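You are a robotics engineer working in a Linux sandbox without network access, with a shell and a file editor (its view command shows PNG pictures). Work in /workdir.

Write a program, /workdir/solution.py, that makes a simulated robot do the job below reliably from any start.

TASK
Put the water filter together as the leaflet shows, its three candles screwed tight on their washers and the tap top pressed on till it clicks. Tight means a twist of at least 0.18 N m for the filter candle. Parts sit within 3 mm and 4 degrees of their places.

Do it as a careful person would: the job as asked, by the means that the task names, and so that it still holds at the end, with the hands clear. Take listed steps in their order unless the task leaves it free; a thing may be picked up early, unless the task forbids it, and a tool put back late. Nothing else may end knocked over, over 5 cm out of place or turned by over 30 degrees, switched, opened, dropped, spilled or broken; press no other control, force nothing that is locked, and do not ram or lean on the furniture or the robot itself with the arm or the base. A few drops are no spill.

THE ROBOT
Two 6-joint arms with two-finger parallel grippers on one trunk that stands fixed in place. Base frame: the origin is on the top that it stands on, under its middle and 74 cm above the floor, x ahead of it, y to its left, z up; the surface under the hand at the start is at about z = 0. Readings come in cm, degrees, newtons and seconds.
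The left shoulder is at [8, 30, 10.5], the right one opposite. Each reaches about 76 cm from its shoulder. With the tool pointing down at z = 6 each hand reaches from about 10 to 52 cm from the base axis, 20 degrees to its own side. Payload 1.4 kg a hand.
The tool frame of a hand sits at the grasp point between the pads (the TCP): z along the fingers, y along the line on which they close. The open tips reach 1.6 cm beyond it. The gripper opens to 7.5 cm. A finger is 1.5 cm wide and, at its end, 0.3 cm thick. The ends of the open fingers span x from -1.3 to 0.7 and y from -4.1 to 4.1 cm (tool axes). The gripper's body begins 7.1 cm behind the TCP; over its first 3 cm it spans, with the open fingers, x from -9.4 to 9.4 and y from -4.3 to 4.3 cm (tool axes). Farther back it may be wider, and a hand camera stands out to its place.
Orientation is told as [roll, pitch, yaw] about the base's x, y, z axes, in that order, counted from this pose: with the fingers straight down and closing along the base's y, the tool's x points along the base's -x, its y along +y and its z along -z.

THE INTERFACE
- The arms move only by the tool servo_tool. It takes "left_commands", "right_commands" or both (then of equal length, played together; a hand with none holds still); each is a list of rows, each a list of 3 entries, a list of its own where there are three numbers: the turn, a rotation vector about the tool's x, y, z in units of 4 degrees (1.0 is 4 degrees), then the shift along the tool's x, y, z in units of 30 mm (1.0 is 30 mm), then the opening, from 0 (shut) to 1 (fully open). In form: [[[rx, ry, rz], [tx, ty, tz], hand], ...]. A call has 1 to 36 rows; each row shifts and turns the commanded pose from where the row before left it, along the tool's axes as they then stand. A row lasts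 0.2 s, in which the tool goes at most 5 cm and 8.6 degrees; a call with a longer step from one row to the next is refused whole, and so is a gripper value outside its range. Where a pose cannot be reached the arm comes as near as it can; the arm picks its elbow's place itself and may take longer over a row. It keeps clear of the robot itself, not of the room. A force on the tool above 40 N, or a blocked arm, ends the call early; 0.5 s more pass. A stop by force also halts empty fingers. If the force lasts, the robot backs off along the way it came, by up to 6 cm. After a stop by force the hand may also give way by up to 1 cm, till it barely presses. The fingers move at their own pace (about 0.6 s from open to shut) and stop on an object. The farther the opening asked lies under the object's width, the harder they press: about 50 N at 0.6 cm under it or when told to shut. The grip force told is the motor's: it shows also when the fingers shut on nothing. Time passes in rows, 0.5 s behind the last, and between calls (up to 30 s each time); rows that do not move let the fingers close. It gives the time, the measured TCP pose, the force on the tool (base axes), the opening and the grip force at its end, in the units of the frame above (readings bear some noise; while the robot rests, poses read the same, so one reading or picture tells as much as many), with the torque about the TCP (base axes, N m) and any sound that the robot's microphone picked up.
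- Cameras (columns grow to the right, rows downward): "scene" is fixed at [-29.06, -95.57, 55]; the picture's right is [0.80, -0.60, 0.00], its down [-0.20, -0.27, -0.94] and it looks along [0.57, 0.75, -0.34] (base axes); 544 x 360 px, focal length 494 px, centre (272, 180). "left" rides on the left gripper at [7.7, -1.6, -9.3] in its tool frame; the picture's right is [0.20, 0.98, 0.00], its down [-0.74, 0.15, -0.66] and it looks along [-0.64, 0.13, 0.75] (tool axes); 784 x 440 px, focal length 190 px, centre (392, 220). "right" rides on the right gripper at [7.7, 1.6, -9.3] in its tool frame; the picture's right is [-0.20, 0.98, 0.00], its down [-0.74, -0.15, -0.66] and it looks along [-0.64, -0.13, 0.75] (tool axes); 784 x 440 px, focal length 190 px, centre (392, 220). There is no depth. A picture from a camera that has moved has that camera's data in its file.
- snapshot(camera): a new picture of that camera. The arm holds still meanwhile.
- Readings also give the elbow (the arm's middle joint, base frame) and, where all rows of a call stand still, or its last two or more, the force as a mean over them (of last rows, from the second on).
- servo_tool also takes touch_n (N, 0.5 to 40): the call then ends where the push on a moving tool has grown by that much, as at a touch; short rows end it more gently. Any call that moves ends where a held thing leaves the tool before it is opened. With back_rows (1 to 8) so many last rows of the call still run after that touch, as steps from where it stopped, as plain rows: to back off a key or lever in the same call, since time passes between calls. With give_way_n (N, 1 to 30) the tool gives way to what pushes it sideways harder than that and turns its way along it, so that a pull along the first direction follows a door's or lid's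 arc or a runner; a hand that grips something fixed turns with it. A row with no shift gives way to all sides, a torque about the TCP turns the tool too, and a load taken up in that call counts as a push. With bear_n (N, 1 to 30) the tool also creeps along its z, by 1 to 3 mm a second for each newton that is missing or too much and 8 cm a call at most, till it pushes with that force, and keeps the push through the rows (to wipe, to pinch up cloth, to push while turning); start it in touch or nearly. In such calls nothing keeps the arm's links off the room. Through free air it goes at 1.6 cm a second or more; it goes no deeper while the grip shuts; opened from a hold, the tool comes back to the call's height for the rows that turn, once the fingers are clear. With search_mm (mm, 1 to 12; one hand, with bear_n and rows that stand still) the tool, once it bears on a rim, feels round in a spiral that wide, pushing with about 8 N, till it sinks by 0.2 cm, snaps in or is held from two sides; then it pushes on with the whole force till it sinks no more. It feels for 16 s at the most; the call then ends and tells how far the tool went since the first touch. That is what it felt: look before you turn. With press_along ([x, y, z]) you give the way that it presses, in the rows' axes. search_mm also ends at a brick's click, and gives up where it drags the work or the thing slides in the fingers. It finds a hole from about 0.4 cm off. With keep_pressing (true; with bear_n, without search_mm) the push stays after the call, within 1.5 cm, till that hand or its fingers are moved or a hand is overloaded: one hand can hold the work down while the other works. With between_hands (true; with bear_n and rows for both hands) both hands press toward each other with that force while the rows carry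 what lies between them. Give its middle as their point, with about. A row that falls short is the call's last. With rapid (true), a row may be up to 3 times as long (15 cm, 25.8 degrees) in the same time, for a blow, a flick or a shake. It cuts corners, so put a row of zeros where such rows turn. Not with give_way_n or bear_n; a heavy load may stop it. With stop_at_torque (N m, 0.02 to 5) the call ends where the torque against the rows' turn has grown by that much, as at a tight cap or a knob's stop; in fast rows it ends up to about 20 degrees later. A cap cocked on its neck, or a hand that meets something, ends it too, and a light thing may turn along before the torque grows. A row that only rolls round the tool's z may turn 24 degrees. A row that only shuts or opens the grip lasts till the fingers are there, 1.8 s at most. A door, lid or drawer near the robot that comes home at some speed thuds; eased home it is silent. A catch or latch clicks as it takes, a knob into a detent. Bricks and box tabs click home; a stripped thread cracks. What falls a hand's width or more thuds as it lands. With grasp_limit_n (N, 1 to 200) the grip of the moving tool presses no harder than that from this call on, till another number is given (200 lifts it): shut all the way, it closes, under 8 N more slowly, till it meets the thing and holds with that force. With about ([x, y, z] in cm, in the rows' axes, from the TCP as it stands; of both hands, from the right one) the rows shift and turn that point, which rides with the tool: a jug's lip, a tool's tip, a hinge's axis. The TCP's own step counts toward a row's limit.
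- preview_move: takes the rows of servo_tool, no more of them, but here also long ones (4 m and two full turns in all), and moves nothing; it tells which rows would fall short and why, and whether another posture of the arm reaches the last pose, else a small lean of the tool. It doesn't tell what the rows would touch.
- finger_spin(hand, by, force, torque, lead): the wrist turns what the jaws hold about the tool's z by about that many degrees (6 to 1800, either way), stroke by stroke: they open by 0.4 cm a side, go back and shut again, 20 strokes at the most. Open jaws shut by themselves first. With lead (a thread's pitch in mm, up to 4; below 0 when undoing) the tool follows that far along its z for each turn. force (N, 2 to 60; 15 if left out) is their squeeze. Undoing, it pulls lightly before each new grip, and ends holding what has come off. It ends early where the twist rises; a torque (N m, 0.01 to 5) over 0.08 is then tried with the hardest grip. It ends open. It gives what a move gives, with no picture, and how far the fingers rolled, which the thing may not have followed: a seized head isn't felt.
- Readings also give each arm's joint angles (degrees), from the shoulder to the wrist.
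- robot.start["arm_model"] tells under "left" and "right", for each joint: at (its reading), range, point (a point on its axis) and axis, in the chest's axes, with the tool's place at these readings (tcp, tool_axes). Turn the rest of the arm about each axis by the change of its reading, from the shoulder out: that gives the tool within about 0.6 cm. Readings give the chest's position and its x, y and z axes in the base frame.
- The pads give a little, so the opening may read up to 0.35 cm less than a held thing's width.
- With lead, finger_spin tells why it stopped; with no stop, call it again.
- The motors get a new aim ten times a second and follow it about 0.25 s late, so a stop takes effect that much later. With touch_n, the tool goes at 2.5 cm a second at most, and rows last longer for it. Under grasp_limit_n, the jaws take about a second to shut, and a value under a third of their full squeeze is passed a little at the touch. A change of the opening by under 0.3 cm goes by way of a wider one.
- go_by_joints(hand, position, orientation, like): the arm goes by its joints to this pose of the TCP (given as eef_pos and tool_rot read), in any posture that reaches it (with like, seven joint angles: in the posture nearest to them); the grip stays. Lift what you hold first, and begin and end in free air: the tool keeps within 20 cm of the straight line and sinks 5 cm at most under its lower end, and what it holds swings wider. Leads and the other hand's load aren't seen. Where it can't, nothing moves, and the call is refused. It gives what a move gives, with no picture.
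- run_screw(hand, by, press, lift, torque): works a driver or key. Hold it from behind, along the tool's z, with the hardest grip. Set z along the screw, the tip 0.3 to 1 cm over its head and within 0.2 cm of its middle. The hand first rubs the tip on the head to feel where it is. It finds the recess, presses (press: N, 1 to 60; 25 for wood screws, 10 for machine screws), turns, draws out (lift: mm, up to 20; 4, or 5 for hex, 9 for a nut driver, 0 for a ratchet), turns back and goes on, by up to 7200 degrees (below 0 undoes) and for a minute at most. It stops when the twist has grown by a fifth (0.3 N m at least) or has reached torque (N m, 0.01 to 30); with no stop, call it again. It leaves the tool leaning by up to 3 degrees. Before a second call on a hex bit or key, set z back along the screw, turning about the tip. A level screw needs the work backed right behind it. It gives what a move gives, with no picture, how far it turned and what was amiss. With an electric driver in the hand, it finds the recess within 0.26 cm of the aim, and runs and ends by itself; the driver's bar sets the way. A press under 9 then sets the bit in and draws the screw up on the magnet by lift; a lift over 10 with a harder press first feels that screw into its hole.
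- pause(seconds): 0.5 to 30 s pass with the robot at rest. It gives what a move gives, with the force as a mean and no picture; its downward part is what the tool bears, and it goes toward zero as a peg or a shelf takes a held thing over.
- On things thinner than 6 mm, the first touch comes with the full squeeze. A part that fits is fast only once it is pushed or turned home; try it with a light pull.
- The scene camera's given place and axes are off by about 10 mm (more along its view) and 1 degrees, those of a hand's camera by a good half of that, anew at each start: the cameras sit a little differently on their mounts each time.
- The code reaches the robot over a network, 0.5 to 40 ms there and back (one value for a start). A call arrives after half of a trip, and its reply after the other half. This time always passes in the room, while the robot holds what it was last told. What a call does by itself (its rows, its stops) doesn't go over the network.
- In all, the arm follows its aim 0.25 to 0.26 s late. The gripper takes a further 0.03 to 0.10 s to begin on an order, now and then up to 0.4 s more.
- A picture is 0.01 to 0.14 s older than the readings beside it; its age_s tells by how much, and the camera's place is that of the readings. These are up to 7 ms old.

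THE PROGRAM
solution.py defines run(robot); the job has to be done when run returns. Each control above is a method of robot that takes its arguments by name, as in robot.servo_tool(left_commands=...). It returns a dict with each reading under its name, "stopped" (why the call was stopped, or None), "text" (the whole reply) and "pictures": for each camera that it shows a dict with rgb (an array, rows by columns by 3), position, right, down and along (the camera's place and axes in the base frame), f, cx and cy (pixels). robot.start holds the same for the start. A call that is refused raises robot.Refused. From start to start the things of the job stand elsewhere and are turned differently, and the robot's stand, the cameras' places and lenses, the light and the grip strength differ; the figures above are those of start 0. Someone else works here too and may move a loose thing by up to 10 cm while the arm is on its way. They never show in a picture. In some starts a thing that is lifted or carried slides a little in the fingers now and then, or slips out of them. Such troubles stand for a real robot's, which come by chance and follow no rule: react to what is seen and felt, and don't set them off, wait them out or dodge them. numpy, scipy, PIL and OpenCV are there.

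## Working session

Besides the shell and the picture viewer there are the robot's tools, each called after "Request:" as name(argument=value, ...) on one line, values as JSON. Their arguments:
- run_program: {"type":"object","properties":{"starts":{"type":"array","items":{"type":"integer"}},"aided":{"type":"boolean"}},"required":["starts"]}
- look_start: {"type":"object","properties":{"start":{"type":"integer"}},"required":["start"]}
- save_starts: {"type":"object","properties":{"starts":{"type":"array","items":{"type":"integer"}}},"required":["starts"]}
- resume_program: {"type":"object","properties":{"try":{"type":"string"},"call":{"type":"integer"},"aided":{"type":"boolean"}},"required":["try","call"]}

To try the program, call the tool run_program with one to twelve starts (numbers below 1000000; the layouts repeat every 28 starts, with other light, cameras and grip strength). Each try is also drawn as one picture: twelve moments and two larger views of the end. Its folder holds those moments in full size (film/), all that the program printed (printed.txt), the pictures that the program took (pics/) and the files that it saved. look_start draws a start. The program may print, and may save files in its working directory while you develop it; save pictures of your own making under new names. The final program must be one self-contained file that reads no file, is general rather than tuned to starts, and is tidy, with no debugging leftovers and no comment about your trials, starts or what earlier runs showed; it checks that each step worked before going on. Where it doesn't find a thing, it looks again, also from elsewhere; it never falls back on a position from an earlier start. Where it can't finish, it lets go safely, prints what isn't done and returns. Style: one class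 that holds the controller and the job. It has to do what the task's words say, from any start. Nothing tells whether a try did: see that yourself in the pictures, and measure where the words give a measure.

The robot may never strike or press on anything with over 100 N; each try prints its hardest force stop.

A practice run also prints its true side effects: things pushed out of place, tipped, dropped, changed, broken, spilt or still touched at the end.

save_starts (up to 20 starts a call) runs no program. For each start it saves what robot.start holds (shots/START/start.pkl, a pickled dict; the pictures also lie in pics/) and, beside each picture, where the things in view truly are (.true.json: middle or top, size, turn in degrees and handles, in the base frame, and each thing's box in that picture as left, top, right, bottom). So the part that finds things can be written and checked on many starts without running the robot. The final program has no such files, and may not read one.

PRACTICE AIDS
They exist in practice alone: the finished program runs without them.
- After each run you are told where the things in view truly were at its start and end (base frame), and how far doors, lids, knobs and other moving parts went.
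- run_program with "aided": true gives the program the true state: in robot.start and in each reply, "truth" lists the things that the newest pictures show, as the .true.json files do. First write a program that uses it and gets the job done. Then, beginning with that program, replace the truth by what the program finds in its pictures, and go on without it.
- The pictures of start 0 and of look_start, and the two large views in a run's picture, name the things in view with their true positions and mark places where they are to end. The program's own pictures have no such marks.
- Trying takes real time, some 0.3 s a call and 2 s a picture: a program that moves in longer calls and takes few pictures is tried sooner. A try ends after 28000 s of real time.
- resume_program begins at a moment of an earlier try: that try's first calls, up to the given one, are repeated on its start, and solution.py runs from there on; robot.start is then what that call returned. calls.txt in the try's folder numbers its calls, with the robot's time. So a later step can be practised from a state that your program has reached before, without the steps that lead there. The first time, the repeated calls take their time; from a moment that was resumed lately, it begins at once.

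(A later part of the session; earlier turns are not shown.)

```bash
cd /workdir; cat src/e_seeing.py; cat dev/harness.py dev/x6.py
```

```text
    # ------------------------------------------------------------ seeing

    def make_view(self, hand, picture):
        """Prepares a picture, with its exposure evened out, and its colour cast as far as the table top tells it."""
        view = Record(hand=hand, rgb=picture["rgb"].astype("f4"), focal=picture["f"], table=self.table,
                      centre=np.array([picture["cx"], picture["cy"]]) - 0.5)
        self.mask_robot(view)
        arm, pixels = self.arms[hand], grid(*[np.arange(9.0, n, 22) for n in view.free.shape[::-1]])
        camera, pixels = self.pose(arm.camera), pixels[unhidden(view, pixels)]
        expected, depth, _, _ = render(view, camera, self.scene(), pixels)
        seen, near = sample(view.rgb, pixels[None])[0] + 1, (expected != COLOURS[WALL]).any(1)
        gains = expected.sum(1) / seen.sum(1)
        points = camera[:3, 3] + depth[:, None] * rays_through(view, camera, pixels)
        mid_table = (expected == COLOURS[WOOD]).all(1) & (abs(points[:, :2] - [30, 0]) < [20, 40]).all(1)
        casts = (expected / seen / gains[:, None])[mid_table]
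        arm.casts = np.vstack([arm.casts, casts[abs(casts - 1).max(1) < 0.35]])[:5000]
        # What stands on the table and is not known yet has colder colours than the wood.
        warmth = arm.casts[:, 2] - arm.casts[:, 0]
        view.rgb *= np.median(arm.casts[abs(warmth - np.percentile(warmth, 72, method="nearest")) < 0.12], 0)
        view.rgb *= np.clip(np.nanmedian(gains[near] if near.sum() > 60 else gains), 0.7, 2.5)
        view.tone = cv2.GaussianBlur(tone(view.rgb).astype("f4"), (0, 0), 0.6)
        return view

    def mask_robot(self, view):
        """Marks the pixels that this hand leaves free, and how far off an arm may show in them."""
        mount, mask = self.arms[view.hand].camera.pose, np.zeros(view.rgb.shape[:2], "u1")
        body = grid([-8, 1], [-4.5, 4.5], [-6.2, -12])
        roots = [np.vstack([piece, piece[4:] * [1, 1, 0] - [0, 0, 7]])
                 for piece in finger_pieces(self.reply[view.hand + "_finger_gap"])[1::2]]
        for piece in [body, *roots, *finger_pieces(self.reply[view.hand + "_finger_gap"])]:
            corners = project(view, apply(inv(mount), piece))
            cv2.fillConvexPoly(mask, cv2.convexHull(corners.round().astype("i4")), 1)
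        view.free = cv2.erode(1 - mask, np.ones((7, 7), "u1"), borderValue=0).astype("f4")
        self.arms[view.hand].sight = Record(focal=view.focal, centre=view.centre, free=view.free)
        spheres = np.vstack([POLE_SPHERES] + [self.arm_spheres(hand, arm.q, hand != view.hand)
                                              for hand, arm in self.arms.items()])
        rays = rays_through(view, np.eye(4), grid(*map(np.arange, np.array(mask.shape[::-1]) // 4)) * 4 + 1.5)
        centres = apply(inv(self.pose(self.arms[view.hand].camera)), spheres[:, :3])
        outside = (centres ** 2).sum(1) - (spheres[:, 3] + 1) ** 2
        along, outside = rays @ centres[outside > 0].T, outside[outside > 0]
        depth = np.where(along > np.sqrt(outside), along - np.sqrt(abs(along ** 2 - outside)), FAR).min(1)
        view.arms = depth.reshape(mask.shape[1] // 4, -1).T.repeat(4, 0).repeat(4, 1).astype("f4")

    def scene(self, *without):
        return [(part.kind, self.pose(part)) for part in self.parts if part not in without]

    def find_mount(self, view):
        """Finds where the camera sits on the hand, from the outline of the fingers; at first, from many guesses."""
        camera, gap = self.arms[view.hand].camera, self.reply[view.hand + "_finger_gap"]
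        M, J = self.relative(view.hand, camera)

        def fit_from(guess):
            start = M @ shift(*guess)
            return fit_edges(view, start, lambda D: finger_edges(view, inv(start @ D), gap), J @ self.covariance @ J.T)
        guesses = grid(*[[0] if camera.found else [-1, 0, 1]] * 3)
        fit, guess = min(zip(map(fit_from, guesses), guesses), key=lambda tried: tried[0].misfit if tried[0] else 9)
        self.note("mount", view.hand, fit, guess)
        if fit and fit.share > 0.72:
            soften, camera.found = inv(np.eye(6) + fit.matrix @ spread(0.02, 0.2)), True
            self.learn(J, soften @ fit.matrix, soften @ (fit.vector + fit.matrix[:, :3] @ guess))
            self.mask_robot(view)

    def fit_part(self, view, part, doubt=0, riders=()):
        """Fits a part, with any that ride on it, where the estimate expects it, give or take the doubt.

        Gives None if too little of it is in view.
        """
        camera = self.arms[view.hand].camera
        (M, J), C, others = self.relative(part, camera), self.pose(camera), self.scene(part, *riders)
        group = [(member.kind, inv(self.pose(part)) @ self.pose(member)) for member in (part, *riders)]
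        centre, radius = bounding_ball(part.kind)
        way = apply(inv(M), np.zeros(3)) - centre
        if apply(M, centre)[2] < 0.2 * norm(way) - radius or norm(way) > 50 + 6 * radius:
            return None
        blur = (0.012 + 0.0008 * norm(way)) * (1.5 if part.kind == "tank" else 1)
        noise = spread(blur, blur / radius / DEG)
        noise[:3, :3] += np.outer(way, way) * (blur / SOLIDS[part.kind][0, 3]) ** 2
        noise = adjoint(shift(*centre)) @ noise @ adjoint(shift(*centre)).T
        prior = J @ self.covariance @ J.T + noise + doubt
        fit = fit_edges(view, M, lambda D: group_edges(view, C, group, C @ M @ D, others), prior)
        if fit:
            soften = inv(np.eye(6) + fit.matrix @ noise)
            fit.J, fit.matrix, fit.vector = J, soften @ fit.matrix, soften @ fit.vector
            fit.pose, fit.surprise = C @ M @ as_pose(fit.motion), fit.motion @ solve(prior, fit.motion)
            fit.colours, veiled = self.colour_share(view, C, part.kind, fit.pose, others)
            fit.askew = part.kind in PERIODS and fit.marks >= 10 and fit.marks_share < 0.45
            fit.good = fit.share > 0.6 and fit.colours > 0.6 and fit.surprise < 30 and not fit.askew
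            fit.absent = fit.share < (0.3 if part.parent or part.kind == "base" else 0.45) or fit.colours < 0.45
            fit.absent &= bool(part.parent) or veiled < 0.5
        return fit

    def colour_share(self, view, camera, kind, T, others):
        """The share of a part's pixels that have the hue that they should, and of those behind another's clear wall."""
        centre, radius = bounding_ball(kind)
        around = grid(*[np.linspace(-radius, radius, 20)] * 2, [0])
        pixels = project(view, apply(inv(camera) @ T, centre) + around)
        pixels = pixels[unhidden(view, pixels)]
        if len(pixels):
            colour, _, owner, layers = render(view, camera, [(kind, T)] + others, pixels)
            own = (owner == 0) & np.isfinite(colour[:, 0])
            if own.any():
                off = sample(view.tone, pixels[None, own])[0] - tone(colour[own])
                off[:, 0] *= np.where(off[:, 0] < 0, 0.5, 0.7)
                right = norm(off, axis=1) < 0.3 + 0.3 * abs(tone(colour[own])[:, 1])
                return right.mean(), (layers[own] > 0).mean() * (CLEAR not in SHAPES[kind][:, 10])
        return 1.0, 0.0

    def mishap(self, part):
        """How far a part may have slid in the fingers, been nudged on the table or missed its seat."""
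        if isinstance(part.parent, str):
            pinch, by_wall = adjoint(inv(part.pose) @ PINCH), HOLDS[part.kind].radius > 0
            slide = 0.12 if by_wall else 0.5
            return pinch @ spread([slide, 0.05, slide], [1.5, 6, 1.5]) @ pinch.T + by_wall * spread([0, 0, 0.5], 0)
        return spread(0.6, [10, 10, 5]) if part.parent else on_level(part.kind, part.pose, 0.7, 5)

    def follow_part(self, view, part):
        """Brings a part up to date, allowing for a mishap if that explains the picture better."""
        fit = self.fit_part(view, part)
        near = norm(self.pose(part)[:3, 3] - self.pose(view.hand)[:3, 3]) < 16 + SOLIDS[part.kind][0, 3]
        held = isinstance(part.parent, str)
        if fit and near and not part.seat and (not fit.good or fit.surprise > 12 or held and fit.share < 0.8):
            other = self.fit_part(view, part, self.mishap(part))
            enough = other and (held or other.count > 7 * SOLIDS[part.kind][0, 3])
            if enough and other.good and explains_better(other, fit, held):
                self.note("mishap", part, fit, other)
                self.loosen(part, self.mishap(part))
                fit, part.upset = other, max(part.upset, not part.parent)
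        if fit and fit.good:
            self.learn(fit.J, fit.matrix, fit.vector)
        return fit

    def follow_stack(self, view, base):
        """Looks for all that has been put together, as one, round where it was."""
        for shifts, degrees in ((1, 5), (2, 8), (4, 12)):
            doubt = on_level("base", base.pose, shifts, degrees)
            fit = self.fit_part(view, base, doubt, [part for part in self.parts if part.seat])
            self.note("try", view, base, shifts, fit)
            if fit and fit.good and fit.count > 100 and fit.share > 0.68:
                self.loosen(base, doubt)
                self.learn(fit.J, fit.matrix, fit.vector)
                base.missed = 0
                return

    def whole(self, part):
        """What has been put together counts as the base."""
        return self.all_of("base")[0] if part.seat else part

    def look(self, hand, picture=None):
        """Takes a picture and brings the parts in it up to date; view.fits tells how each fitted."""
        view = self.make_view(hand, picture or self.robot.snapshot(camera=hand)["pictures"][hand])
        if not self.arms[hand].held and (len(self.sightings) < 12 or not self.arms[hand].camera.found):
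            self.find_mount(view)
        order = sorted(self.parts, key=lambda p: -SOLIDS[p.kind][0, 3] + 5 * (p.kind == "tank"))
        view.fits = {part.at: self.follow_part(view, part) for part in order}
        for part in self.parts:
            fits = [view.fits[p.at] for p in self.parts if self.whole(p) is part and view.fits[p.at]]
            total, good = sum(fit.count for fit in fits), sum(fit.count for fit in fits if fit.good)
            wrong = sum(fit.count for fit in fits if fit.absent or fit.askew)
            if good > (0.5 if part.missed else 0.2) * total:
                part.missed = 0
            elif wrong > max(0.7 * total, 3 * SOLIDS[part.kind][0, 3]):
                part.missed += 1
        for base in self.lost("base") if any(part.seat for part in self.parts) else []:
            self.follow_stack(view, base)
        if len(self.parts) < sum(COUNTS.values()) or any(part.missed and not part.parent for part in self.parts):
            self.detect(view)
        self.note("look", hand, view)
        return view

    def colour_masks(self, view):
        """Pictures of where each colour shows, off the robot and the known parts."""
        bright, blue, red = np.moveaxis(view.tone, -1, 0)
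        wood = (blue < -0.2) & (blue > -0.75) & (red > 0.045) & (red < 0.25)
        level, warmth = (np.median(bright[wood]), np.percentile(red[wood], 70)) if wood.any() else (2.0, 0.14)
        masks = {"wood": wood, "surely wood": wood & (red > 0.62 * warmth),
                 "red": (red > 0.35) & (blue + 1.9 * red > -0.15), "blue": blue > 0.5,
                 "black": (bright < level - 0.13) & (abs(blue - 0.05) < 0.25),
                 "white": (bright > level + 0.06) & (abs(blue) < 0.2) & (red < 0.045),
                 "cream": (bright > level - 0.02) & (blue > -0.36) & (blue < 0.05) & (red < 0.55 * warmth),
                 "pale": (bright > level + 0.1) & (blue > -0.2) & (blue < 0.55),
                 "tinted": (blue > -0.1) & (blue < 0.5) & (abs(bright - level) < 0.18)}
        known, to_camera = np.zeros(wood.shape, "u1"), inv(self.pose(self.arms[view.hand].camera))
        circle = turn(2, np.arange(0, 360, 20))[:, :3, 0]
        for part in self.parts:
            for x, y, _, radius, *heights in SOLIDS[part.kind] if not self.whole(part).missed else []:
                seen = apply(to_camera @ self.pose(part), np.vstack([circle * radius + [x, y, z] for z in heights]))
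                if seen[:, 2].min() > 0.5:
                    cv2.fillConvexPoly(known, cv2.convexHull(project(view, seen).round().astype("i4")), 1)
        masks["open"] = (view.free > 0) & (view.arms == FAR) & (known == 0)
        return {name: (mask & masks["open"]).astype("f4") for name, mask in masks.items()}

    def from_above(self, view, camera, image, cells, height):
        seen = apply(inv(camera), np.dstack([cells, np.full(cells.shape[:2], height)]))
        return sample(image, project(view, seen), cv2.BORDER_CONSTANT)

    def likely_places(self, view, masks, mark):
        """Places on the table where the picture shows something like this mark."""
        colour, height, inner, outer = mark
        step, camera = np.clip(outer / 4, 0.3, 1), self.pose(self.arms[view.hand].camera)
        xs, ys = np.arange(-3, 74, step), np.arange(-55, 85, step)
        cells = grid(xs, ys).reshape(len(xs), len(ys), 2)
        radii = np.hypot(*np.meshgrid(*[np.arange(-7 - outer // step, 8 + outer // step) * step] * 2))
        ring, around = (radii >= inner) & (radii <= outer), (radii > 1.3 * outer) & (radii < 1.3 * outer + 3 * step)
        kernel = ring / ring.sum() - 0.8 * around / around.sum()
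        score = cv2.filter2D(self.from_above(view, camera, masks[colour], cells, height), -1, kernel)
        score[norm(cells - camera[:2, 3], axis=-1) > min(2.5 * (camera[2, 3] - height), 35 + 4 * outer)] = 0
        if outer < 3:
            # The drawings on the leaflet look like small parts.
            score *= sample(view.table, cells[..., ::-1] - TABLE[0, 0, ::-1]) > 0
        for _ in range(5 if outer < 3 else 3):
            best = np.unravel_index(score.argmax(), score.shape)
            if score[best] < 0.3:
                return
            yield cells[best]
            score[norm(cells - cells[best], axis=-1) < max(1.2 * outer, 3)] = 0

    def try_rest(self, view, part, centre, rest, shifts, degrees=6):
        """Fits a part that rests like this on the table, where its middle shows in line with the centre."""
        way = centre - self.pose(self.arms[view.hand].camera)[:3, 3]
        place = centre + way * (middle(part.kind, rest)[2] - centre[2]) * way[2] / (way[2] ** 2 + 9)
        T = shift(*(place - middle(part.kind, rest))[:2], 0) @ rest
        self.put(part, None, T, on_level(part.kind, T, shifts, degrees * lies(T) + 2 * (degrees > 0)))
        return self.fit_part(view, part)

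    def try_place(self, view, part, place, fallen):
        """Fits a part that may stand about here, turned any way, or rest in any way if it may have fallen."""
        slack = 0.3 + 0.15 * MARKS[part.kind][3] * (2 if part.kind == "tank" else 1) + 0.2 * fallen
        centre = np.r_[place, FALLEN_MARKS[part.kind][1] if fallen else bounding_ball(part.kind)[0][2]]
        fits = [(self.try_rest(view, part, centre, rest, slack, 6 * fallen), rest)
                for rest in (rests(part.kind) if fallen else [np.eye(4)])]
        fit, rest = max(fits, key=lambda tried: tried[0].colours - tried[0].misfit + 0.1 * np.log(tried[0].count)
                        + 0.05 * stands(tried[1]) if tried[0] else -9)
        if not fit or fit.share < 0.4:
            return None
        if part.kind in PERIODS:
            camera = self.pose(self.arms[view.hand].camera)
            rest = turn(2, heading(fit.pose[:2, 0]) + best_turn(view, camera, part.kind, fit.pose, self.scene(part)))
        fit = self.try_rest(view, part, middle(part.kind, fit.pose), rest, 0.5)
        if not fit or part.kind in PERIODS and (fit.marks < 14 or fit.marks_share < 0.62):
            return None
        return fit

    def adopt(self, part, fit):
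        """Takes the pose of a part on the table from this fit alone."""
        part.sureness = 0
        self.loosen(part, on_level(part.kind, part.pose, 20, 20 * lies(part.pose)))
        self.learn(fit.J, fit.matrix, fit.vector)

    def lost(self, kind):
        return [part for part in self.all_of(kind) if part.missed and not part.parent]

    def detect(self, view):
        """Searches a picture for the parts that are not known, or not where they were."""
        masks = self.colour_masks(view)
        for kind, mark in [*MARKS.items(), *FALLEN_MARKS.items()]:
            fallen = mark is not MARKS[kind]
            for place in self.likely_places(view, masks, mark) if not fallen or self.round else []:
                lost = self.lost(kind)
                if len(self.all_of(kind)) == COUNTS[kind] and not lost:
                    break
                if any(norm(place - ring[:2]) < ring[3] + SOLIDS[kind][0, 3] - 0.5
                       for p in self.parts if not p.parent and p not in lost for ring in solids(p.kind, p.pose)[:2]):
                    continue
                near = min(lost, key=lambda p: norm(p.pose[:2, 3] - place), default=None)
                if near and norm(near.pose[:2, 3] - place) > self.stray:
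                    near = None
                if not near and len(self.all_of(kind)) == COUNTS[kind]:
                    continue
                part = near or self.new_part(kind)
                before = dict(vars(part)), self.covariance.copy()
                fit = self.try_place(view, part, place, fallen)
                self.note("try", view, part, place, fit)
                if fit and fit.good and min(fit.share, fit.colours) > 0.7 and fit.count > 9 + 0.7 * MARKS[kind][3] ** 2:
                    self.parts += [] if near else [part]
                    if near and self.round and norm((fit.pose - before[0]["pose"])[:3, 2:]) > 0.6:
                        part.upset = max(part.upset, 1)
                    self.adopt(part, fit)
                    view.fits[part.at] = fit
                    masks = self.colour_masks(view)
                else:
                    vars(part).update(before[0])
                    self.covariance = before[1]

    def note(self, *what):
        pass

    def scan(self, hand, picture=None):
        """Looks, and keeps what the picture tells of the room."""
        view, arm = self.look(hand, picture), self.arms[hand]
        masks, camera = self.colour_masks(view), self.pose(arm.camera)
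        self.sightings.append(Record(hand=hand, q=arm.q, round=self.round, focal=view.focal, centre=view.centre,
                                     wood=masks["wood"], surely=masks["surely wood"], open=masks["open"]))
        shown = self.from_above(view, camera, masks["open"], TABLE, 0) > 0.9
        shown = shown * sharpness(norm(TABLE - camera[:2, 3], axis=-1), camera[2, 3])
        self.coverage = np.maximum(self.coverage, shown)
        self.map_room()
        return view

    def map_room(self):
        """Finds the side wall, and the heights of whatever else hides the table top."""
        levels = [0, 3, 6, 10, 15, 20]
        bare, shown, votes = np.zeros((len(levels), *TABLE.shape[:2]), bool), 0, 0
        for view in self.sightings:
            camera = self.true_frames(view.hand, view.q)[6] @ self.arms[view.hand].camera.pose
            near = norm(TABLE - camera[:2, 3], axis=-1) < 3 * camera[2, 3]
            shown = shown + (near & (self.from_above(view, camera, view.open, TABLE, 0) > 0.9))
            votes = votes + near * self.from_above(view, camera, view.surely - 0.5 * view.open, TABLE, 0)
            for i, level in enumerate(levels):
                bare[i] |= near & (self.from_above(view, camera, view.wood, TABLE, level) > 0.9)
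        for part in self.parts:
            for x, y, _, radius, *_ in solids(part.kind, part.pose)[:3] if part.parent is None else []:
                self.footprints |= norm(TABLE - (x, y), axis=-1) < radius + 2.5
        bare[0] = opened(bare[0], 2)
        if not self.round:
            least = int(max([40] + [part.pose[1, 3] + SOLIDS[part.kind][0, 3] for part in self.parts]))
            self.wall = least + votes[15:75, TABLE[0, :, 1] >= least].sum(0).cumsum().argmax()
        unknown = ~bare[0] & ~self.footprints & (TABLE[..., 0] > 15) & (TABLE[..., 1] < self.wall - 2)
        hidden = opened(unknown & (shown > 0), 5)
        # What cannot be seen over, like the leaflet, is taken to lean back from its foot.
        slope = np.zeros(hidden.shape)
        for i in range(1, len(slope)):
            slope[i] = (slope[i - 1] + 1.55) * hidden[i]
        if self.round:
            slope = np.minimum(slope, self.clutter)
            self.table = ((slope == 0) & (TABLE < (76, self.wall)).all(-1)).astype("f4")
        else:
            slope = np.maximum(slope, 18 * opened(unknown, 9))
        self.clutter = np.minimum(slope, np.where(bare.any(0), np.take(levels, bare.argmax(0)), 30))
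        self.room = None


# ---- development harness
import pickle, os, time, traceback, copy
class Recorder:
    def __init__(s, robot, n=0):
        s.r = robot; s.start = robot.start; s.Refused = robot.Refused; s.n = n; s.log = []; s.last={}; s.hands=None
        s.log.append(('start', None, s.strip(robot.start)))
    def watch(s, r):
        if 'left_eef_pos' in r: s.hands=(r['left_eef_pos'],r['right_eef_pos'])
        for t in r.get('truth',[]):
            if t['name'] in NAMES and t['tilt']>20 and (t['name'],round(t['centre'][0]),round(t['centre'][1])) not in s.last:
                s.last[t['name'],round(t['centre'][0]),round(t['centre'][1])]=1;say(s.n,'TIPPED',t)
            if t['name'] in NAMES and COUNTS[NAMES[t['name']]]==1:
                old=s.last.get(t['name']);s.last[t['name']]=t
                if old and old['foot_top_z'][0]<.1 and t['foot_top_z'][0]<.1 and norm(np.subtract(old['centre'],t['centre']))>1: say(s.n,'MOVED',t['name'],old['centre'],t['centre'],old['yaw'],t['yaw'],t['tilt'],s.hands)
    def strip(s, r):
        r = dict(r); r['pictures'] = {k: {a: b for a, b in p.items() if a != 'rgb'} for k, p in r.get('pictures', {}).items()}
        return r
    def __getattr__(s, name):
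        def call(**kw):
            s.n += 1; r = getattr(s.r, name)(**kw); s.log.append((name, kw, s.strip(r)))
            if 'leant' in r['text']: say(s.n,'LEANT',[l for l in r['text'].split(chr(10)) if 'leant' in l])
            if r.get('heard') or r['stopped']: say(s.n,name,'HEARD',r.get('heard'),'STOPPED',r['stopped'])
            s.watch(r)
            return r
        return call
def state(job): return {**{k: v for k, v in vars(job).items() if k not in ('robot', 'room')},'sightings':[Record(hand=s.hand,q=s.q,round=s.round) for s in job.sightings]}
NAMES={'water filter base':'base','tap seal':'seal','tap top':'tap top','candle deck':'deck','sealing washer':'washer','upper tank':'tank','filter lid':'lid','strainer cup':'strainer','filler cap':'cap','filter candle':'candle'}
def true_pose(t):
    k=NAMES[t['name']];c=np.array(t['centre'],float);c[2]=t['foot_top_z'][0]
    if k=='base': return shift(*c)@turn(2,t['yaw']+90)@shift(1.79,0,0)
    if k=='deck': return shift(*c)@turn(2,t['yaw']+90)@shift(-.8,0,0)
    return shift(*c)
np.set_printoptions(linewidth=200,suppress=True,precision=2)
def truth_of(job,part):
    ts=[t for t in job.robot.log[-1][2].get('truth',[]) if NAMES.get(t['name'])==part.kind]
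    return min(ts,key=lambda t:norm(true_pose(t)[:3,3]-job.pose(part)[:3,3]),default=None)
def fs(f): return 'none' if f is None else f'n{f.count} sh{f.share:.2f} col{f.colours:.2f} sur{f.surprise:.0f}{f" m{f.marks}:{f.marks_share:.2f}" if f.marks>3 else ""} {"ok" if f.good else "BAD"}'
def draw(job,view,sc=2):
    im=cv2.resize(cv2.convertScaleAbs(view.rgb[:,:,::-1]*(1-.3*(view.free[...,None]==0)),alpha=1.3),None,fx=sc,fy=sc,interpolation=cv2.INTER_CUBIC)
    C=job.pose(job.arms[view.hand].camera)
    for p in job.parts:
        e=expected_edges(view,C,p.kind,job.pose(p),job.scene(p))
        if e is None: continue
        u=project(view,apply(inv(C)@job.pose(p),e.points));off,ok=edge_offsets(view,u,e,2)
        for a,o,g in zip(u,off,ok): cv2.circle(im,tuple(int(b) for b in ((a+.5)*sc-.5).round()),1,(0,255,0) if g and abs(o)<.8 else (0,255,255) if g else (0,0,255),-1)
    return im
import collections
RECENT=collections.deque(maxlen=3)
def say(*a):
    open('notes.txt','a').write(' '.join(str(x) for x in a)+'\n')
def sounds(job):
    return job.reply.get('heard','')
class Dev(FilterAssembly):
    pictures=True
    def note(s,*a):
        try: s.note2(*a)
        except Exception: say('NOTE FAILED',traceback.format_exc(limit=-1))
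    def note2(s,what,*a):
        n=s.robot.n
        if what=='look':
            hand,view=a
            say(n,'look',hand,'; '.join(p.kind+' '+fs(f) for p in s.parts for f in [view.fits.get(p.at)] if f and (not f.good or p.parent==hand or norm(s.pose(p)[:3,3]-s.pose(hand)[:3,3])<14)))
            if s.pictures: cv2.imwrite(f'o{n:04d}.jpg',draw(s,view))
        elif what=='swing':
            hand,part,yaw=a;t=truth_of(s,part);b=truth_of(s,part.parent)
            say(n,'swing',round(yaw),s.reply[hand+'_torque'][2],s.reply[hand+'_contact_force'],t and (t['yaw'],t['foot_top_z'][0],t['tilt']),b and (b['yaw'],b['tilt']))
        elif what=='shut':
            hand,part=a;say(n,'shut',s.reply[hand+'_finger_gap'],s.reply[hand+'_grip_force'],s.reply[hand+'_contact_force'],'tip',round(apply(s.pose(hand),finger_pieces(2)[0])[:,2].min()-s.pose(part)[2,3],2),[(t['centre'],t['tilt']) for t in [truth_of(s,part)] if t])
        elif what in('hover','lower','seated'):
            hand,part,seat=a[:3];e=s.off_seat(part,seat);t,b=truth_of(s,part),seat.on and truth_of(s,seat.on)
            M,J=s.relative(part,seat.on);sg=np.sqrt(np.diag(J@s.covariance@J.T))
            tr=None
            if t and b:
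                U=min([true_pose(b)@turn(2,a) for a in (0,120,240)],key=lambda U:norm(U[:2,0]-s.pose(seat.on)[:2,0])) if seat.on.kind in PERIODS else shift(*true_pose(b)[:3,3])@turn(2,heading(s.pose(seat.on)[:2,0]))
                tr=(inv(U@seat.pose)@true_pose(t))[:3,3]
            say(n,what,part.kind,'est',e[:3],(e[3:]/DEG).round(1),'sig',sg[:3],'true',tr,t and t['tilt'],b and b['tilt'],'F',s.reply[hand+'_contact_force'],*[round(x,2) for x in a[3:]])
        elif what=='study':
            p,v,fits,m=a;t=truth_of(s,p);b=m.argmin();names=['up','down']+[str(y) for y in range(0,360,15)];W=rests(p.kind)[:,:3,2]
            if len(m)<len(W): W=np.delete(W,1,0);names.remove('down')
            o=np.where(W@W[b]<.7,m,99).argmin()
            C=s.pose(s.arms[v.hand].camera);w=C[:3,3]-middle(p.kind,s.pose(p))
            say(n,'STUDY',p.kind,names[b],round(m[b],2),'next',names[o],round(m[o],2),'dist',round(norm(w)),'along',round(unit(w)@W[b],2),t and (t['tilt'],t['yaw']))
            v.sightings=None;pickle.dump((v,C,s.pose(p),p.kind,getattr(p,'laid',None)),open(f'st_{n:04d}.pkl','wb'))
        elif what=='mount':
            if a[1] is None or a[1].share<.9: say(n,'MOUNT',a[0],a[1] and (round(a[1].share,2),round(a[1].misfit,2)),a[2])
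        elif what=='mishap':
            p,f,o=a;say(n,'MISHAP',p.kind,getattr(p.parent,'kind',p.parent),fs(f),'->',fs(o),o.motion[:3],(o.motion[3:]/DEG).round(1))
        elif what=='settle':
            d=norm((s.pose(a[0])-a[1])[:3,3])
            if d>.6: say(n,'MISS',round(d,2),s.reply[a[0]+'_contact_force'])
        elif what=='plan':
            p=a[0];say(n,'plan',p.part.kind,s.pose(p.part)[:3,3].round(1),p.hand,round(p.ease,2),('DRAG',p.goal[:2,3],heading(p.goal[:2,0])) if p.part.kind=='base' else 'side' if p.hold is not HOLDS[p.part.kind] else '','tilt',round(lean(p.grip)),'yaw',round(heading(p.grip[:2,1])-90),getattr(p,'spot',''))
        elif what=='step':
            s.steps=getattr(s,'steps',-1)+1;s.checkpoint(str(s.steps));say(n,'STEP',a[0],'t',s.reply['time_s'],'cpu',round(time.process_time()))
        elif what=='setback':
            say(n,'SETBACK',a[0],[f.name for f in traceback.extract_tb(a[0].__traceback__)][1:]);s.checkpoint(f's{n}')
            for m,blob in RECENT: open(f'lk_{m:04d}.pkl','wb').write(blob)
        elif what!='try': say(n,what,*a)
    def look(s,hand,picture=None):
        picture=picture or s.robot.snapshot(camera=hand)["pictures"][hand]
        st=state(s);RECENT.append((s.robot.n,pickle.dumps((st,hand,picture,s.robot.log[-1][2].get('truth')))))
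        return super().look(hand,picture)
    def checkpoint(s,name,**more):
        pickle.dump((state(s),s.robot.n,more),open(f'ck_{name}.pkl','wb'));say('checkpoint',name,'call',s.robot.n)
def resume(robot,run,name):
    st,n,more=pickle.load(open(f'/workdir/runs/{run}/ck_{name}.pkl','rb'))
    job=Dev.__new__(Dev);vars(job).update(st);job.room=None
    f=f'/workdir/runs/{run}/sightings.pkl'
    job.sightings=[Record(**{k:np.unpackbits(v).reshape(440,784).astype('f4') if k in('wood','surely','open') else v for k,v in d.items()}) for d in pickle.load(open(f,'rb'))][:len(job.sightings)]
    job.robot=Recorder(robot,n);return job,Record(**more)
def guarded(f):
    def run(robot):
        box=[]
        try: f(robot,box)
        except Exception: traceback.print_exc(limit=-3)
        if box: pickle.dump([{k:np.packbits(v>0) if k in('wood','surely','open') else v for k,v in vars(x).items()} for x in box[0].sightings],open('sightings.pkl','wb'))
        if box: pickle.dump(box[0].robot.log,open('log.pkl','wb'));box[0].checkpoint('end')
    return run
@guarded
def run(robot,box):
    job=Dev(Recorder(robot));box.append(job)
    job.assemble()
```

```bash
cd /workdir; cat src/f_moving.py; cat dev/ed.py dev/_e.py
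```

```text
    # ------------------------------------------------------------ keeping clear

    def arm_spheres(self, hand, q, with_hand=True, gap=None):
        """Spheres that fill an arm, links first, for one or many sets of joint readings."""
        frames = self.true_frames(hand, q)
        groups = dict(LINK_SPHERES)
        if with_hand:
            groups[6] = hand_spheres(hand, self.arms[hand].gap if gap is None else gap)
        return np.concatenate([np.concatenate([apply(frames[i], s[:, :3]), np.broadcast_to(
            s[:, 3:], q.shape[:-1] + (len(s), 1))], -1) for i, s in groups.items()], -2)

    def clearance(self, hand, q, gap=None, load=None, ignore=(), fine=0.0):
        """Least distance of the arm and its load (part, pose in the hand) from everything else, for each q.

        In fine work the other arm is parked, and the fingers may come that much nearer than the rest.
        """
        spheres, links = self.arm_spheres(hand, q, True, gap), sum(map(len, LINK_SPHERES.values()))
        if load:
            shell = part_spheres(load[0].kind)
            spheres = np.hstack([spheres, np.dstack([apply(self.true_frames(hand, q)[6] @ load[1], shell[:, :3]),
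                                                     np.tile(shell[:, 3], (len(q), 1))])])
        upper_arm, tool = spheres[:, None, :7], spheres[:, links:][:, ::-2, None]
        own = norm((tool - upper_arm)[..., :3], axis=-1) - tool[..., 3] - upper_arm[..., 3]
        least = 0.45 * (own.min((1, 2)) - 0.3)
        least = np.minimum(least, abs(q[:, None] - self.arms[hand].refused).max(-1).min(1, initial=99) / 7 - 0.4)
        spheres = spheres[:, len(LINK_SPHERES[0]):]
        points, radii = spheres[..., :3], spheres[..., 3]
        gaps = np.minimum(points[..., 2] + 0.7 * (radii < 0.65), self.wall - 1.5 - points[..., 1])
        if self.room is None:
            self.room = distance_transform_edt(np.arange(1, 46) > self.clutter[..., None]) - 0.7
        cells = np.clip((points - [*TABLE[0, 0], 1]).round().astype(int), 0, np.array(self.room.shape) - 1)
        gaps = np.minimum(gaps, self.room[tuple(np.moveaxis(cells, -1, 0))] + 9 * (not self.clutter.any())) - radii
        other = self.arms[OTHER[hand]]
        balls = np.vstack([POLE_SPHERES, self.arm_spheres(OTHER[hand], other.parked if fine else other.q)])
        balls = balls[(balls[:, 3] > 1) | (np.arange(len(balls)) % 4 == 0)] + [0, 0, 0, 0.5]
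        rings = [(x, y, -9, r, z - 0.8 * r, z + 0.8 * r, 0.6) for x, y, z, r in balls] + [(*foot, 1) for foot in FEET]
        for part in self.parts:
            if part not in ignore and part is not self.arms[hand].held and not (load and part is load[0]):
                doubt = np.array([0, 0, -20, 10, 0, 0]) * (part in self.sought)
                rings += [(*ring, 1) for ring in solids(part.kind, self.pose(part)) + doubt]
        points, radii, gaps = points.reshape(-1, 3), radii.ravel(), gaps.ravel()
        for x, y, inner, outer, bottom, top, weight in rings:
            i = np.flatnonzero(abs(points[:, 1] - y) < outer + radii + 4 / weight)
            r, z = np.hypot(points[i, 0] - x, points[i, 1] - y), points[i, 2]
            dr, dz = np.maximum(inner - r, r - outer), np.maximum(bottom - z, z - top)
            distance = np.hypot(np.maximum(dr, 0), np.maximum(dz, 0)) + np.minimum(np.maximum(dr, dz), 0)
            gaps[i] = np.minimum(gaps[i], weight * (distance - radii[i]))
        gaps += (radii < 0.65) * np.clip(3 * gaps + 0.5, 0, fine)
        least = np.minimum(least, gaps.reshape(len(q), -1).min(1))
        return np.minimum(np.minimum(least, 0.6 * (joint_margin(q) - 1)), 4)

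    def load(self, hand):
        held = self.arms[hand].held
        return held and (held, held.pose)

    def vias(self, hand, ends):
        """Joint angles that a path between two others might pass: above and between them, and close round them."""
        tools, rng, count = self.true_frames(hand, ends)[6], self.rng, 400
        mix, side, (start, goal) = rng.random((3, count)), rng.integers(0, 2, count), ends[:, 0]
        swing = np.where(mix[0] < 0.5, ends[side, 0], start + (goal - start) * (2.6 * mix[0] - 1.45))
        radius = norm(tools[:, :2, 3] - shoulder(hand)[:2, 3], axis=1)[side]
        radius *= np.where(mix[1] < 0.4, 1, 0.4 + 0.7 * mix[1])
        height = tools[side, 2, 3] + mix[2] ** 1.5 * (max(tools[:, 2, 3].max() + 8, 32) - tools[side, 2, 3])
        yaw = (heading(tools[:, :2, 1]) - 90 - ends[:, 0])[side] * (mix[0] < 0.4)
        tilt = np.minimum(lean(tools)[side] + rng.uniform(0, 1, count) ** 2 * 35, 65)
        far = self.joints_for(hand, shift(*shoulder(hand)[:2, 3], 0) @ turn(2, swing) @ shift(radius, 0, height)
                              @ tool_pose(yaw, tilt))
        up, back = np.array([(4, 0), (0, 4), (3, 3), (8, 0), (0, 8), (6, 6)]).T[..., None]
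        behind = self.joints_for(hand, shift(0, 0, up) @ tools @ shift(0, 0, -back)).reshape(-1, 6)
        near = ends[side] + rng.normal([0, -10, 0, 0, 0, 0], [5, 10, 12, 18, 18, 15], (count, 6)) * mix[2, :, None]
        return [(behind, 12), (far, 80), (near, 50)]

    def route(self, hand, goal, spare):
        """Joint angles of the corners of a path to the goal's joint angles with this much room, if any."""
        ends, load = np.array([self.arms[hand].q, goal]), self.load(hand)
        tools, at_ends = self.true_frames(hand, ends)[6], self.clearance(hand, ends, load=load)

        def roomy(qs):
            way = norm(self.true_frames(hand, qs)[6][:, None, :3, 3] - tools[:, :3, 3], axis=-1)
            return self.clearance(hand, qs, load=load) > np.minimum((at_ends - 0.3 + 0.08 * spare * way).min(1), spare)

        def blocked(a, b):
            qs = np.linspace(a, b, int(travel(a, b) / 2))
            return qs[~roomy(qs)]
        if at_ends[1] < -0.5:
            return []
        if not len(blocked(*ends)):
            return ends
        nodes = np.vstack([ends] + [qs[roomy(qs)][:most] for qs, most in self.vias(hand, ends)])
        lengths, unsure = travel(nodes[:, None], nodes), np.ones((len(nodes), len(nodes)), bool)
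        for _ in range(400):
            before = dijkstra(lengths ** 1.1, indices=1, return_predecessors=True)[1]
            if before[0] < 0:
                break
            path = [0]
            while path[-1] != 1:
                path.append(before[path[-1]])
            for a, b in [edge for edge in zip(path, path[1:]) if unsure[edge]]:
                hits = blocked(nodes[a], nodes[b])
                if len(hits):
                    lengths[a, b] = lengths[b, a] = 0
                    doubt = np.exp(-(passing_distances(nodes, hits[len(hits) // 2]) / 6) ** 2)
                    lengths += 15 * doubt * unsure * (lengths > 0)
                    break
                unsure[a, b] = unsure[b, a] = False
            else:
                return nodes[path]
        return []

    # ------------------------------------------------------------ moving

    def play(self, hand, poses, **options):
        """Leads a hand through poses, given as its readings would be; tells why it was stopped, if it was."""
        arm = self.arms[hand]
        q = joint_angles(hand, np.array(poses)) - JOINT_MIDDLE
        poses = link_frames(hand, JOINT_MIDDLE + np.clip(q, -JOINT_RANGE - 1, JOINT_RANGE + 1))[6]
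        poses = [pose for a, b in zip([arm.aim, *poses], poses) for pose in between(a, b, 4.8, 8.4)]
        for first in range(0, len(poses), 36):
            chunk = np.array(poses[first:first + 36])
            steps = [as_motion(step) for step in inv([arm.aim, *chunk[:-1]]) @ chunk]
            rows = [[(s[3:] / (4 * DEG)).tolist(), (s[:3] / 3).tolist(), float(arm.gap / FULL_GAP)] for s in steps]
            try:
                reply = self.robot.servo_tool(**{hand + "_commands": rows}, **options)
            except self.robot.Refused as refusal:
                raise Setback("a move was refused (%s)" % refusal)
            self.take_reading(reply, hand, joint_angles(hand, chunk))
            hindered = next((why for why in ("out of reach", "leant on something") if why in reply["text"]), None)
            stopped = reply["stopped"] or hindered
            arm.aim = self.read_pose(hand) if stopped else chunk[-1]
            if hindered:
                arm.refused = np.vstack([arm.refused, arm.q])
            if arm.held and not arm.gap and not self.grips(hand):
                raise Setback("the %s has slipped out of the fingers" % arm.held.kind)
            if stopped:
                return stopped
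        return None

    def grips(self, hand):
        gap = self.reply[hand + "_finger_gap"]
        return gap > 0.15 and abs(gap - self.arms[hand].hold.width + 0.1) < 0.4

    def go(self, hand, goal):
        """Takes the tool to the pose by a free path."""
        arm, q = self.arms[hand], self.joints_for(hand, goal)
        corners = next(filter(len, (self.route(hand, q, spare) for spare in (1.8, 1.3, 0.9))), None)
        if corners is None:
            arm.refused = np.vstack([arm.refused, q])
            raise Setback("no free path for the %s hand" % hand)
        corners, poses = np.vstack([joint_angles(hand, arm.aim), corners[1:] + arm.trim]), []
        for a, b in zip(corners, corners[1:]):
            fine = link_frames(hand, np.linspace(a, b, 13))[6]
            steps = np.array([as_motion(step) for step in inv(fine[:-1]) @ fine[1:]])
            rows = 12 * 1.57 * max(norm(steps[:, :3], axis=1).max() / 3, norm(steps[:, 3:], axis=1).max() / (6.5 * DEG))
            share = (1 - np.cos(np.linspace(0, np.pi, int(rows) + 3)[1:, None])) / 2
            poses += list(link_frames(hand, a + share * (b - a))[6])
        stopped = self.play(hand, poses)
        if stopped or norm((self.read_pose(hand) - arm.aim)[:3, 3]) > 2:
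            raise Setback("the %s hand did not arrive (%s)" % (hand, stopped))
        self.learn_trailing(hand)

    def line(self, hand, goal, step=1.0):
        """Readings along a straight line to the pose, in steps of at most this length."""
        arm = self.arms[hand]
        end = link_frames(hand, self.joints_for(hand, goal) + arm.trim)[6]
        return between(arm.aim, end, step, min(6 * step, 7))

    def slide(self, hand, goal, step=1.0, **options):
        return self.play(hand, self.line(hand, goal, step), **options)

    def settle(self, hand, goal, within=1.3):
        """Slides to the pose through free air."""
        stopped = self.slide(hand, goal)
        self.note("settle", hand, goal)
        self.insist_on_arrival(hand, goal, 0 if stopped else within)
        self.learn_trailing(hand)

    def insist_on_arrival(self, hand, goal, within):
        """A pose that the hand is kept from is shunned from then on."""
        arm = self.arms[hand]
        if norm((self.pose(hand) - goal)[:3, 3]) > within:
            arm.refused, arm.trim = np.vstack([arm.refused, self.joints_for(hand, goal)]), np.zeros(6)
            raise Setback("the %s hand was held up" % hand)

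    def learn_trailing(self, hand):
        """The soft joints rest a little off their aim; later moves allow for that."""
        arm = self.arms[hand]
        off = norm((link_frames(hand, arm.q + arm.trim)[6] - arm.aim)[:3, 3])
        arm.trim += np.clip(1.5 * off, 0.3, 0.8) * np.clip(joint_angles(hand, arm.aim) - arm.q - arm.trim, -2, 2)

    def set_gap(self, hand, gap, **options):
        self.arms[hand].gap = gap
        self.play(hand, [self.arms[hand].aim], **options)

    def clear_of(self, hand, T, distance):
        """Of the poses that far behind or above T, the one with the freest straight way."""
        level, share = shift(*T[:3, 3]) @ turn(2, heading(T[:2, 1]) - 90), np.array([[0.35], [0.7], [1]])
        slope, tilt = grid(np.arange(10, 91, 16), [0, 6, 12, -6]).T
        poses = (level @ shift(-distance * share * np.cos(slope * DEG), 0, distance * share * np.sin(slope * DEG))
                 @ turn(1, -tilt * share) @ inv(level) @ T)
        free = self.clearance(hand, self.joints_for(hand, poses.reshape(-1, 4, 4)), load=self.load(hand), fine=0.6)
        free = np.minimum(free, 2).reshape(3, -1)
        return poses[-1, (free.mean(0) + free.min(0) - abs(slope + lean(T) - 90) / 150 - abs(tilt) / 50).argmax()]

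    def rise(self, hand, height):
        """Straight up, tilting outward no more than the joints need."""
        start, poses = self.pose(hand), []
        outward = turn(2, self.arms[hand].q[0])
        tilts = outward @ turn(1, -np.arange(0, 50.0)) @ inv(outward)
        for z in np.linspace(start[2, 3], height, 12)[1:]:
            q = self.joints_for(hand, shift(*start[:2, 3], z) @ tilts @ shift(*-start[:3, 3]) @ start)
            poses.append(link_frames(hand, q[np.minimum(joint_margin(q), 6).argmax()])[6])
        self.play(hand, poses)

    def stations(self, hand, spots):
        """Tool poses for rows of swing, radius, height and yaw, each as upright as the joints allow."""
        swing, radius, height, yaw = spots.T[..., None]
        T = (shift(*shoulder(hand)[:2, 3], 0) @ turn(2, swing) @ shift(radius, 0, height)
             @ tool_pose(yaw, np.arange(-8, 56, 5.0)))
        q = joint_angles(hand, T @ inv(as_pose(self.arms[hand].errors[42:])))
        return T[np.arange(len(T)), np.minimum(joint_margin(q), 9).argmax(1)]

    def visit(self, options):
        """Goes to the best of these places (worth, hand, tool pose) that has a free path; gives the hand, if any."""
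        for _, hand, tool in sorted(options, key=lambda option: -option[0])[:6]:
            try:
                self.go(hand, tool)
                return hand
            except Setback:
                if self.arms[hand].held and not self.grips(hand):
                    raise
        return None

    def look_for(self, wanted, hands=SIDES):
        """Scans from the place that best shows the table cells with these weights."""
        some = (wanted > 0.001) & (TABLE % 3 == 0).all(-1)
        cells, weights, covered = TABLE[some], wanted[some], self.coverage[some]
        options = []
        for hand in hands:
            arm = self.arms[hand]
            tools = self.stations(hand, grid(np.arange(-90, 91, 15), [17, 25, 33, 42, 50], [14, 19, 25], [-40, 0, 40]))
            cameras = tools @ arm.camera.pose
            seen = apply(inv(cameras), np.c_[cells, np.ones(len(cells))])
            way, height = cameras[:, None, :2, 3] - cells, cameras[:, 2, 3, None]
            shown = sample(arm.sight.free, project(arm.sight, seen) * 1.1 - 0.1 * arm.sight.centre, cv2.BORDER_CONSTANT)
            for kind, T in self.scene():
                if SOLIDS[kind][0, 3] > 2:
                    along = np.clip(((T[:2, 3] - cells) * way).sum(-1) / (way ** 2).sum(-1), 0,
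                                    (T[2, 3] + SOLIDS[kind][:, 5].max()) / height)
                    shown *= norm(cells + along[..., None] * way - T[:2, 3], axis=-1) > SOLIDS[kind][0, 3]
            q = self.joints_for(hand, tools)
            better = np.maximum(shown * sharpness(norm(way, axis=-1), height) - 0.9 * covered, 0)
            gain = better @ weights / (1 + abs(q - arm.q).max(1) / 300)
            for earlier in self.sightings:
                gain[(abs(q - earlier.q).max(1) < 8) & (earlier.hand == hand) & (earlier.round == self.round)] *= 0.3
            free = np.flatnonzero(self.clearance(hand, q, load=self.load(hand)) > 2.5)
            options += [(gain[i], hand, tools[i]) for i in free]
        hand = self.visit(options)
        if hand:
            self.scan(hand)

    def survey(self):
        """Looks round until all parts are found and both cameras have seen them from several sides."""
        for hand in SIDES:
            self.scan(hand, self.robot.start["pictures"][hand])
        for hand in SIDES:
            self.rise(hand, 24)
            self.scan(hand)
        for count in range(24):
            if count >= 6 and sum(not part.missed for part in self.parts) == sum(COUNTS.values()):
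                break
            self.look_for(self.unseen(), [list(SIDES)[count % 2]] if count < 6 else SIDES)
        self.round = 1
        self.map_room()
        # A side wall that is close by leaves the folded arm less room to swing out.
        folded = PARKED["left"] - np.outer(np.arange(0, 26, 5), np.eye(6)[0])
        self.arms["left"].parked = folded[np.minimum(self.clearance("left", folded, fine=0.1), 1.5).argmax()]

    def unseen(self):
        """How little each cell of the table within reach has been seen in this round of looking."""
        x, y = np.moveaxis(TABLE, -1, 0)
        cells = (x > 0) & (x < 68) & (y > -40) & (y < self.wall) & (np.hypot(x - 6, abs(y) - 30) > 9)
        for part in self.parts:
            if not part.parent and not part.missed:
                cells &= norm(TABLE - part.pose[:2, 3], axis=-1) > SOLIDS[part.kind][0, 3] + 1.5
        return cells * (1.05 - self.coverage) * (1 - 0.8 * (self.clutter > 0))

    def search(self, kind):
        """Looks from new places, in widening circles round where a part of this kind was, until all are seen."""
        self.round, self.coverage = self.round + 1, np.zeros(TABLE.shape[:2])
        for count in range(18):
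            self.sought, self.stray = self.lost(kind), STRAY + 3 * count
            if not self.sought and len(self.all_of(kind)) == COUNTS[kind]:
                break
            near = sum(np.exp(-(norm(TABLE - part.pose[:2, 3], axis=-1) / self.stray) ** 2) for part in self.sought)
            self.look_for(self.unseen() * (near + 0.01))
        self.sought, self.stray = [], STRAY
        if all(part.seat or part in self.lost(kind) for part in self.all_of(kind)):
            raise Setback("the %s is nowhere to be seen" % kind, gravity=5)

    def hidden(self, part, eyes):
        """From 0 to 1: how much of a part others hide from each eye."""
        girth = bounding_ball(part.kind)[0] + turn(2, np.arange(0, 360, 60))[:, :3, 0] * SOLIDS[part.kind][0, 3]
        lines = np.linspace(apply(self.pose(part), girth)[:, None], eyes, 16)[1:, ..., None, :]
        rings = np.vstack([solids(kind, T) for kind, T in self.scene(part)]) + [0, 0, 0, 0.6, -0.6, 0.6]
        inside = norm(lines[..., :2] - rings[:, :2], axis=-1) < rings[:, 3]
        return (inside & (lines[..., 2] > rings[:, 4]) & (lines[..., 2] < rings[:, 5])).any((0, -1)).mean(0)

    def viewpoints(self, hand, part, sideways):
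        """Places (worth, hand, tool pose) to see a part from another side, if asked squarely across its axis."""
        T, radius, arm = self.pose(part), bounding_ball(part.kind)[1], self.arms[hand]
        centre = middle(part.kind, T)
        away, tilt, back = grid(np.arange(-90, 91, 15), np.arange(-10, 71, 10), radius + np.array([2, 4, 8, 13])).T
        tools = shift(*centre) @ tool_pose(heading(centre - shoulder(hand)[:3, 3]) + away, tilt) @ shift(-2.5, 0, -back)
        q, eyes = self.joints_for(hand, tools), (tools @ arm.camera.pose)[:, :3, 3]
        worth = np.minimum(norm(q - arm.q, axis=1), 40) + self.rng.uniform(0, 20, len(q))
        free = self.clearance(hand, q, load=self.load(hand), fine=0.1)
        worth += 100 * np.minimum(free, 2.2)
        if radius < 6:
            worth -= 150 * np.sqrt(self.hidden(part, eyes))
        if sideways:
            worth -= 100 * abs(unit(eyes - centre) @ T[:3, 2]) + 3 * back
        else:
            worth -= 0.3 * abs(tilt - 10) + abs(back - 4 - radius)
        return [(worth[i], hand, tools[i]) for i in np.flatnonzero(free > 0.5)]

    def inspect(self, hand, part, sideways=False):
        """Looks at a part from another side, or if there is no way there, from where the hand is."""
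        self.park(OTHER[hand])
        self.visit(self.viewpoints(hand, part, sideways))
        return self.look(hand) if part.parent else self.scan(hand)

    def viewing_hand(self, part):
        """The hand that has the better views of a part."""
        worths = {hand: sorted(worth + 50 for worth, *_ in self.viewpoints(hand, part, True)) for hand in SIDES}
        return max(SIDES, key=lambda hand: sum(worths[hand][-9:]))

    def study(self, part):
        """Tells from several sides how a part that may have been upset rests; only after a fall, also on its head."""
        hand, ways, misfits = self.viewing_hand(part), rests(part.kind), []
        ways = ways[part.fell | (ways[:, 2, 2] > -0.5)]
        known = part.sureness * (ways[:, :3, 2] @ part.pose[:3, 2] < -0.1)
        for count in range(6):
            view, before = self.inspect(hand, part, sideways=True), part.pose
            fits = [self.try_rest(view, part, middle(part.kind, before), rest, 0.4) for rest in ways]
            if not any(fit and fit.good for fit in fits):
                self.put(part, None, before, on_level(part.kind, before, 0.7, 5))
                if count > 2 * len(misfits):
                    part.missed, part.upset = 1, part.upset - 1
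                    raise Setback("the %s is not where it was" % part.kind)
                continue
            misfits.append([fit.misfit if fit else 2 for fit in fits])
            total = known + np.sum(misfits, 0)
            best = total.argmin()
            fit = self.try_rest(view, part, middle(part.kind, before), ways[best], 0.4)
            self.note("study", part, view, fits, total)
            if fit and fit.good:
                self.adopt(part, fit)
                alike = ways[:, :3, 2] @ ways[best, :3, 2]
                part.sureness = min(total[alike < -0.1].min(initial=9) - total[best], 0.5)
                if len(misfits) > 1 and total[alike < 0.7].min() > total[best] + 0.4:
                    break
        part.upset = 0

    def is_parked(self, hand):
        return abs(self.arms[hand].q - self.arms[hand].parked).max() < 4

    def busy_hand(self):
        return max(SIDES, key=lambda hand: norm(self.arms[hand].q - self.arms[hand].parked))

    def park(self, hand):
        """Folds an arm away, which leaves the table to the other."""
        if not self.is_parked(hand):
            self.go(hand, self.true_frames(hand, self.arms[hand].parked)[6])
def sub(f,a,b,n=1):
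    p='/workdir/src/'+[x for x in __import__('os').listdir('/workdir/src') if x.startswith(f) and x.endswith('.py')][0];s=open(p).read()
    assert s.count(a)==n,(f,a,s.count(a));open(p,'w').write(s.replace(a,b))
def cut(f,a,b,new):
    """replaces from the start of a up to (not including) b"""
    p='/workdir/src/'+[x for x in __import__('os').listdir('/workdir/src') if x.startswith(f) and x.endswith('.py')][0];s=open(p).read()
    i=s.index(a);j=s.index(b,i+1) if b else len(s);open(p,'w').write(s[:i]+new+s[j:])
from ed import *
cut('g', '''    def drag_plan(self, worth):''', '''    def turn_seat(''', '''    def drag_plan(self, part, worth):
        """A way to slide the filter away from a part, to a pose of which the function tells how much it is worth."""
        base, (tilts, yaws) = self.all_of("base")[0], grid(TILTS[TILTS >= 0], YAWS).T
        grips = shift(*TAP) @ turn(2, yaws) @ grip_pose(TAP_HOLD, tilts)
        eases = {hand: self.ease(hand, None, TAP_HOLD, base.pose @ grips, [0, 4]) for hand in SIDES}
        hand, best = max(SIDES, key=lambda hand: eases[hand].max()), Record(ease=-9)
        grip, riders = grips[eases[hand].argmax()], [other for other in self.parts if other.parent]
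        away = heading(base.pose[:2, 3] - self.pose(part)[:2, 3])
        for way, aside, yaw in grid([0, 4, 7], [0, -35, 35, -70, 70], [0, 24, -24]):
            goal = shift(*turn(2, away + aside)[:3, 0] * way) @ base.pose @ turn(2, yaw)
            most = min(eases[hand].max(), 1.0) - way / 50 - abs(yaw) / 1000
            if most <= best.ease or aside and not way:
                continue
            q = self.joints_for(hand, np.array(between(base.pose @ grip, goal @ grip, 1, 5)))
            free = self.clearance(hand, q, load=(base, inv(grip)), ignore=riders)
            if (free > np.minimum(0.15 * np.arange(1, len(q) + 1), 0.4)).all():
                ease = min(self.supposing(base, goal, worth) - way / 50, most)
                best = max(best, Record(hand=hand, part=base, ease=ease, grip=grip, goal=goal), key=lambda p: p.ease)
        return best

    def access(self, part):
        """The ease of the best grip on a part that rests on the table."""
        sideways = [] if stands(self.pose(part)) else [self.side_plan(part).ease]
        return max([self.pick_eases(hand, part).max() for hand in SIDES] + sideways)

    def easing_move(self, part, seat):
        """The best move that makes a part easier to fit: of the part itself, or of another that is in the way."""
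        def access():
            return self.access(part)
        moves, now = [self.relay_plan(part, lambda: self.direct_plan(part, seat).ease)], access()
        if not stands(self.pose(part)) and moves[0].ease < 0.7:
            moves.append(self.side_plan(part))
        for other in self.parts if now < 0.8 else []:
            if (other is not part and not other.parent and other.kind != "base"
                    and self.supposing(other, shift(-99, 0, 0), access) > now + 0.4):
                moves.append(self.relay_plan(other, access))
        if max(now, *(move.ease for move in moves)) < 0.2:
            moves.append(self.drag_plan(part, access))
        return max(moves, key=lambda move: move.ease)

''')
sub('g','''    def access(self, part):
        """The ease of the best grip on a part that rests on the table."""
        sideways = [] if stands(self.pose(part)) else [self.side_plan(part).ease]
        return max([self.pick_eases(hand, part).max() for hand in SIDES] + sideways)

''','')
sub('g','''            return self.access(part)
''','''            sideways = [] if stands(self.pose(part)) else [self.side_plan(part).ease]
            return max([self.pick_eases(hand, part).max() for hand in SIDES] + sideways)
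''')
```

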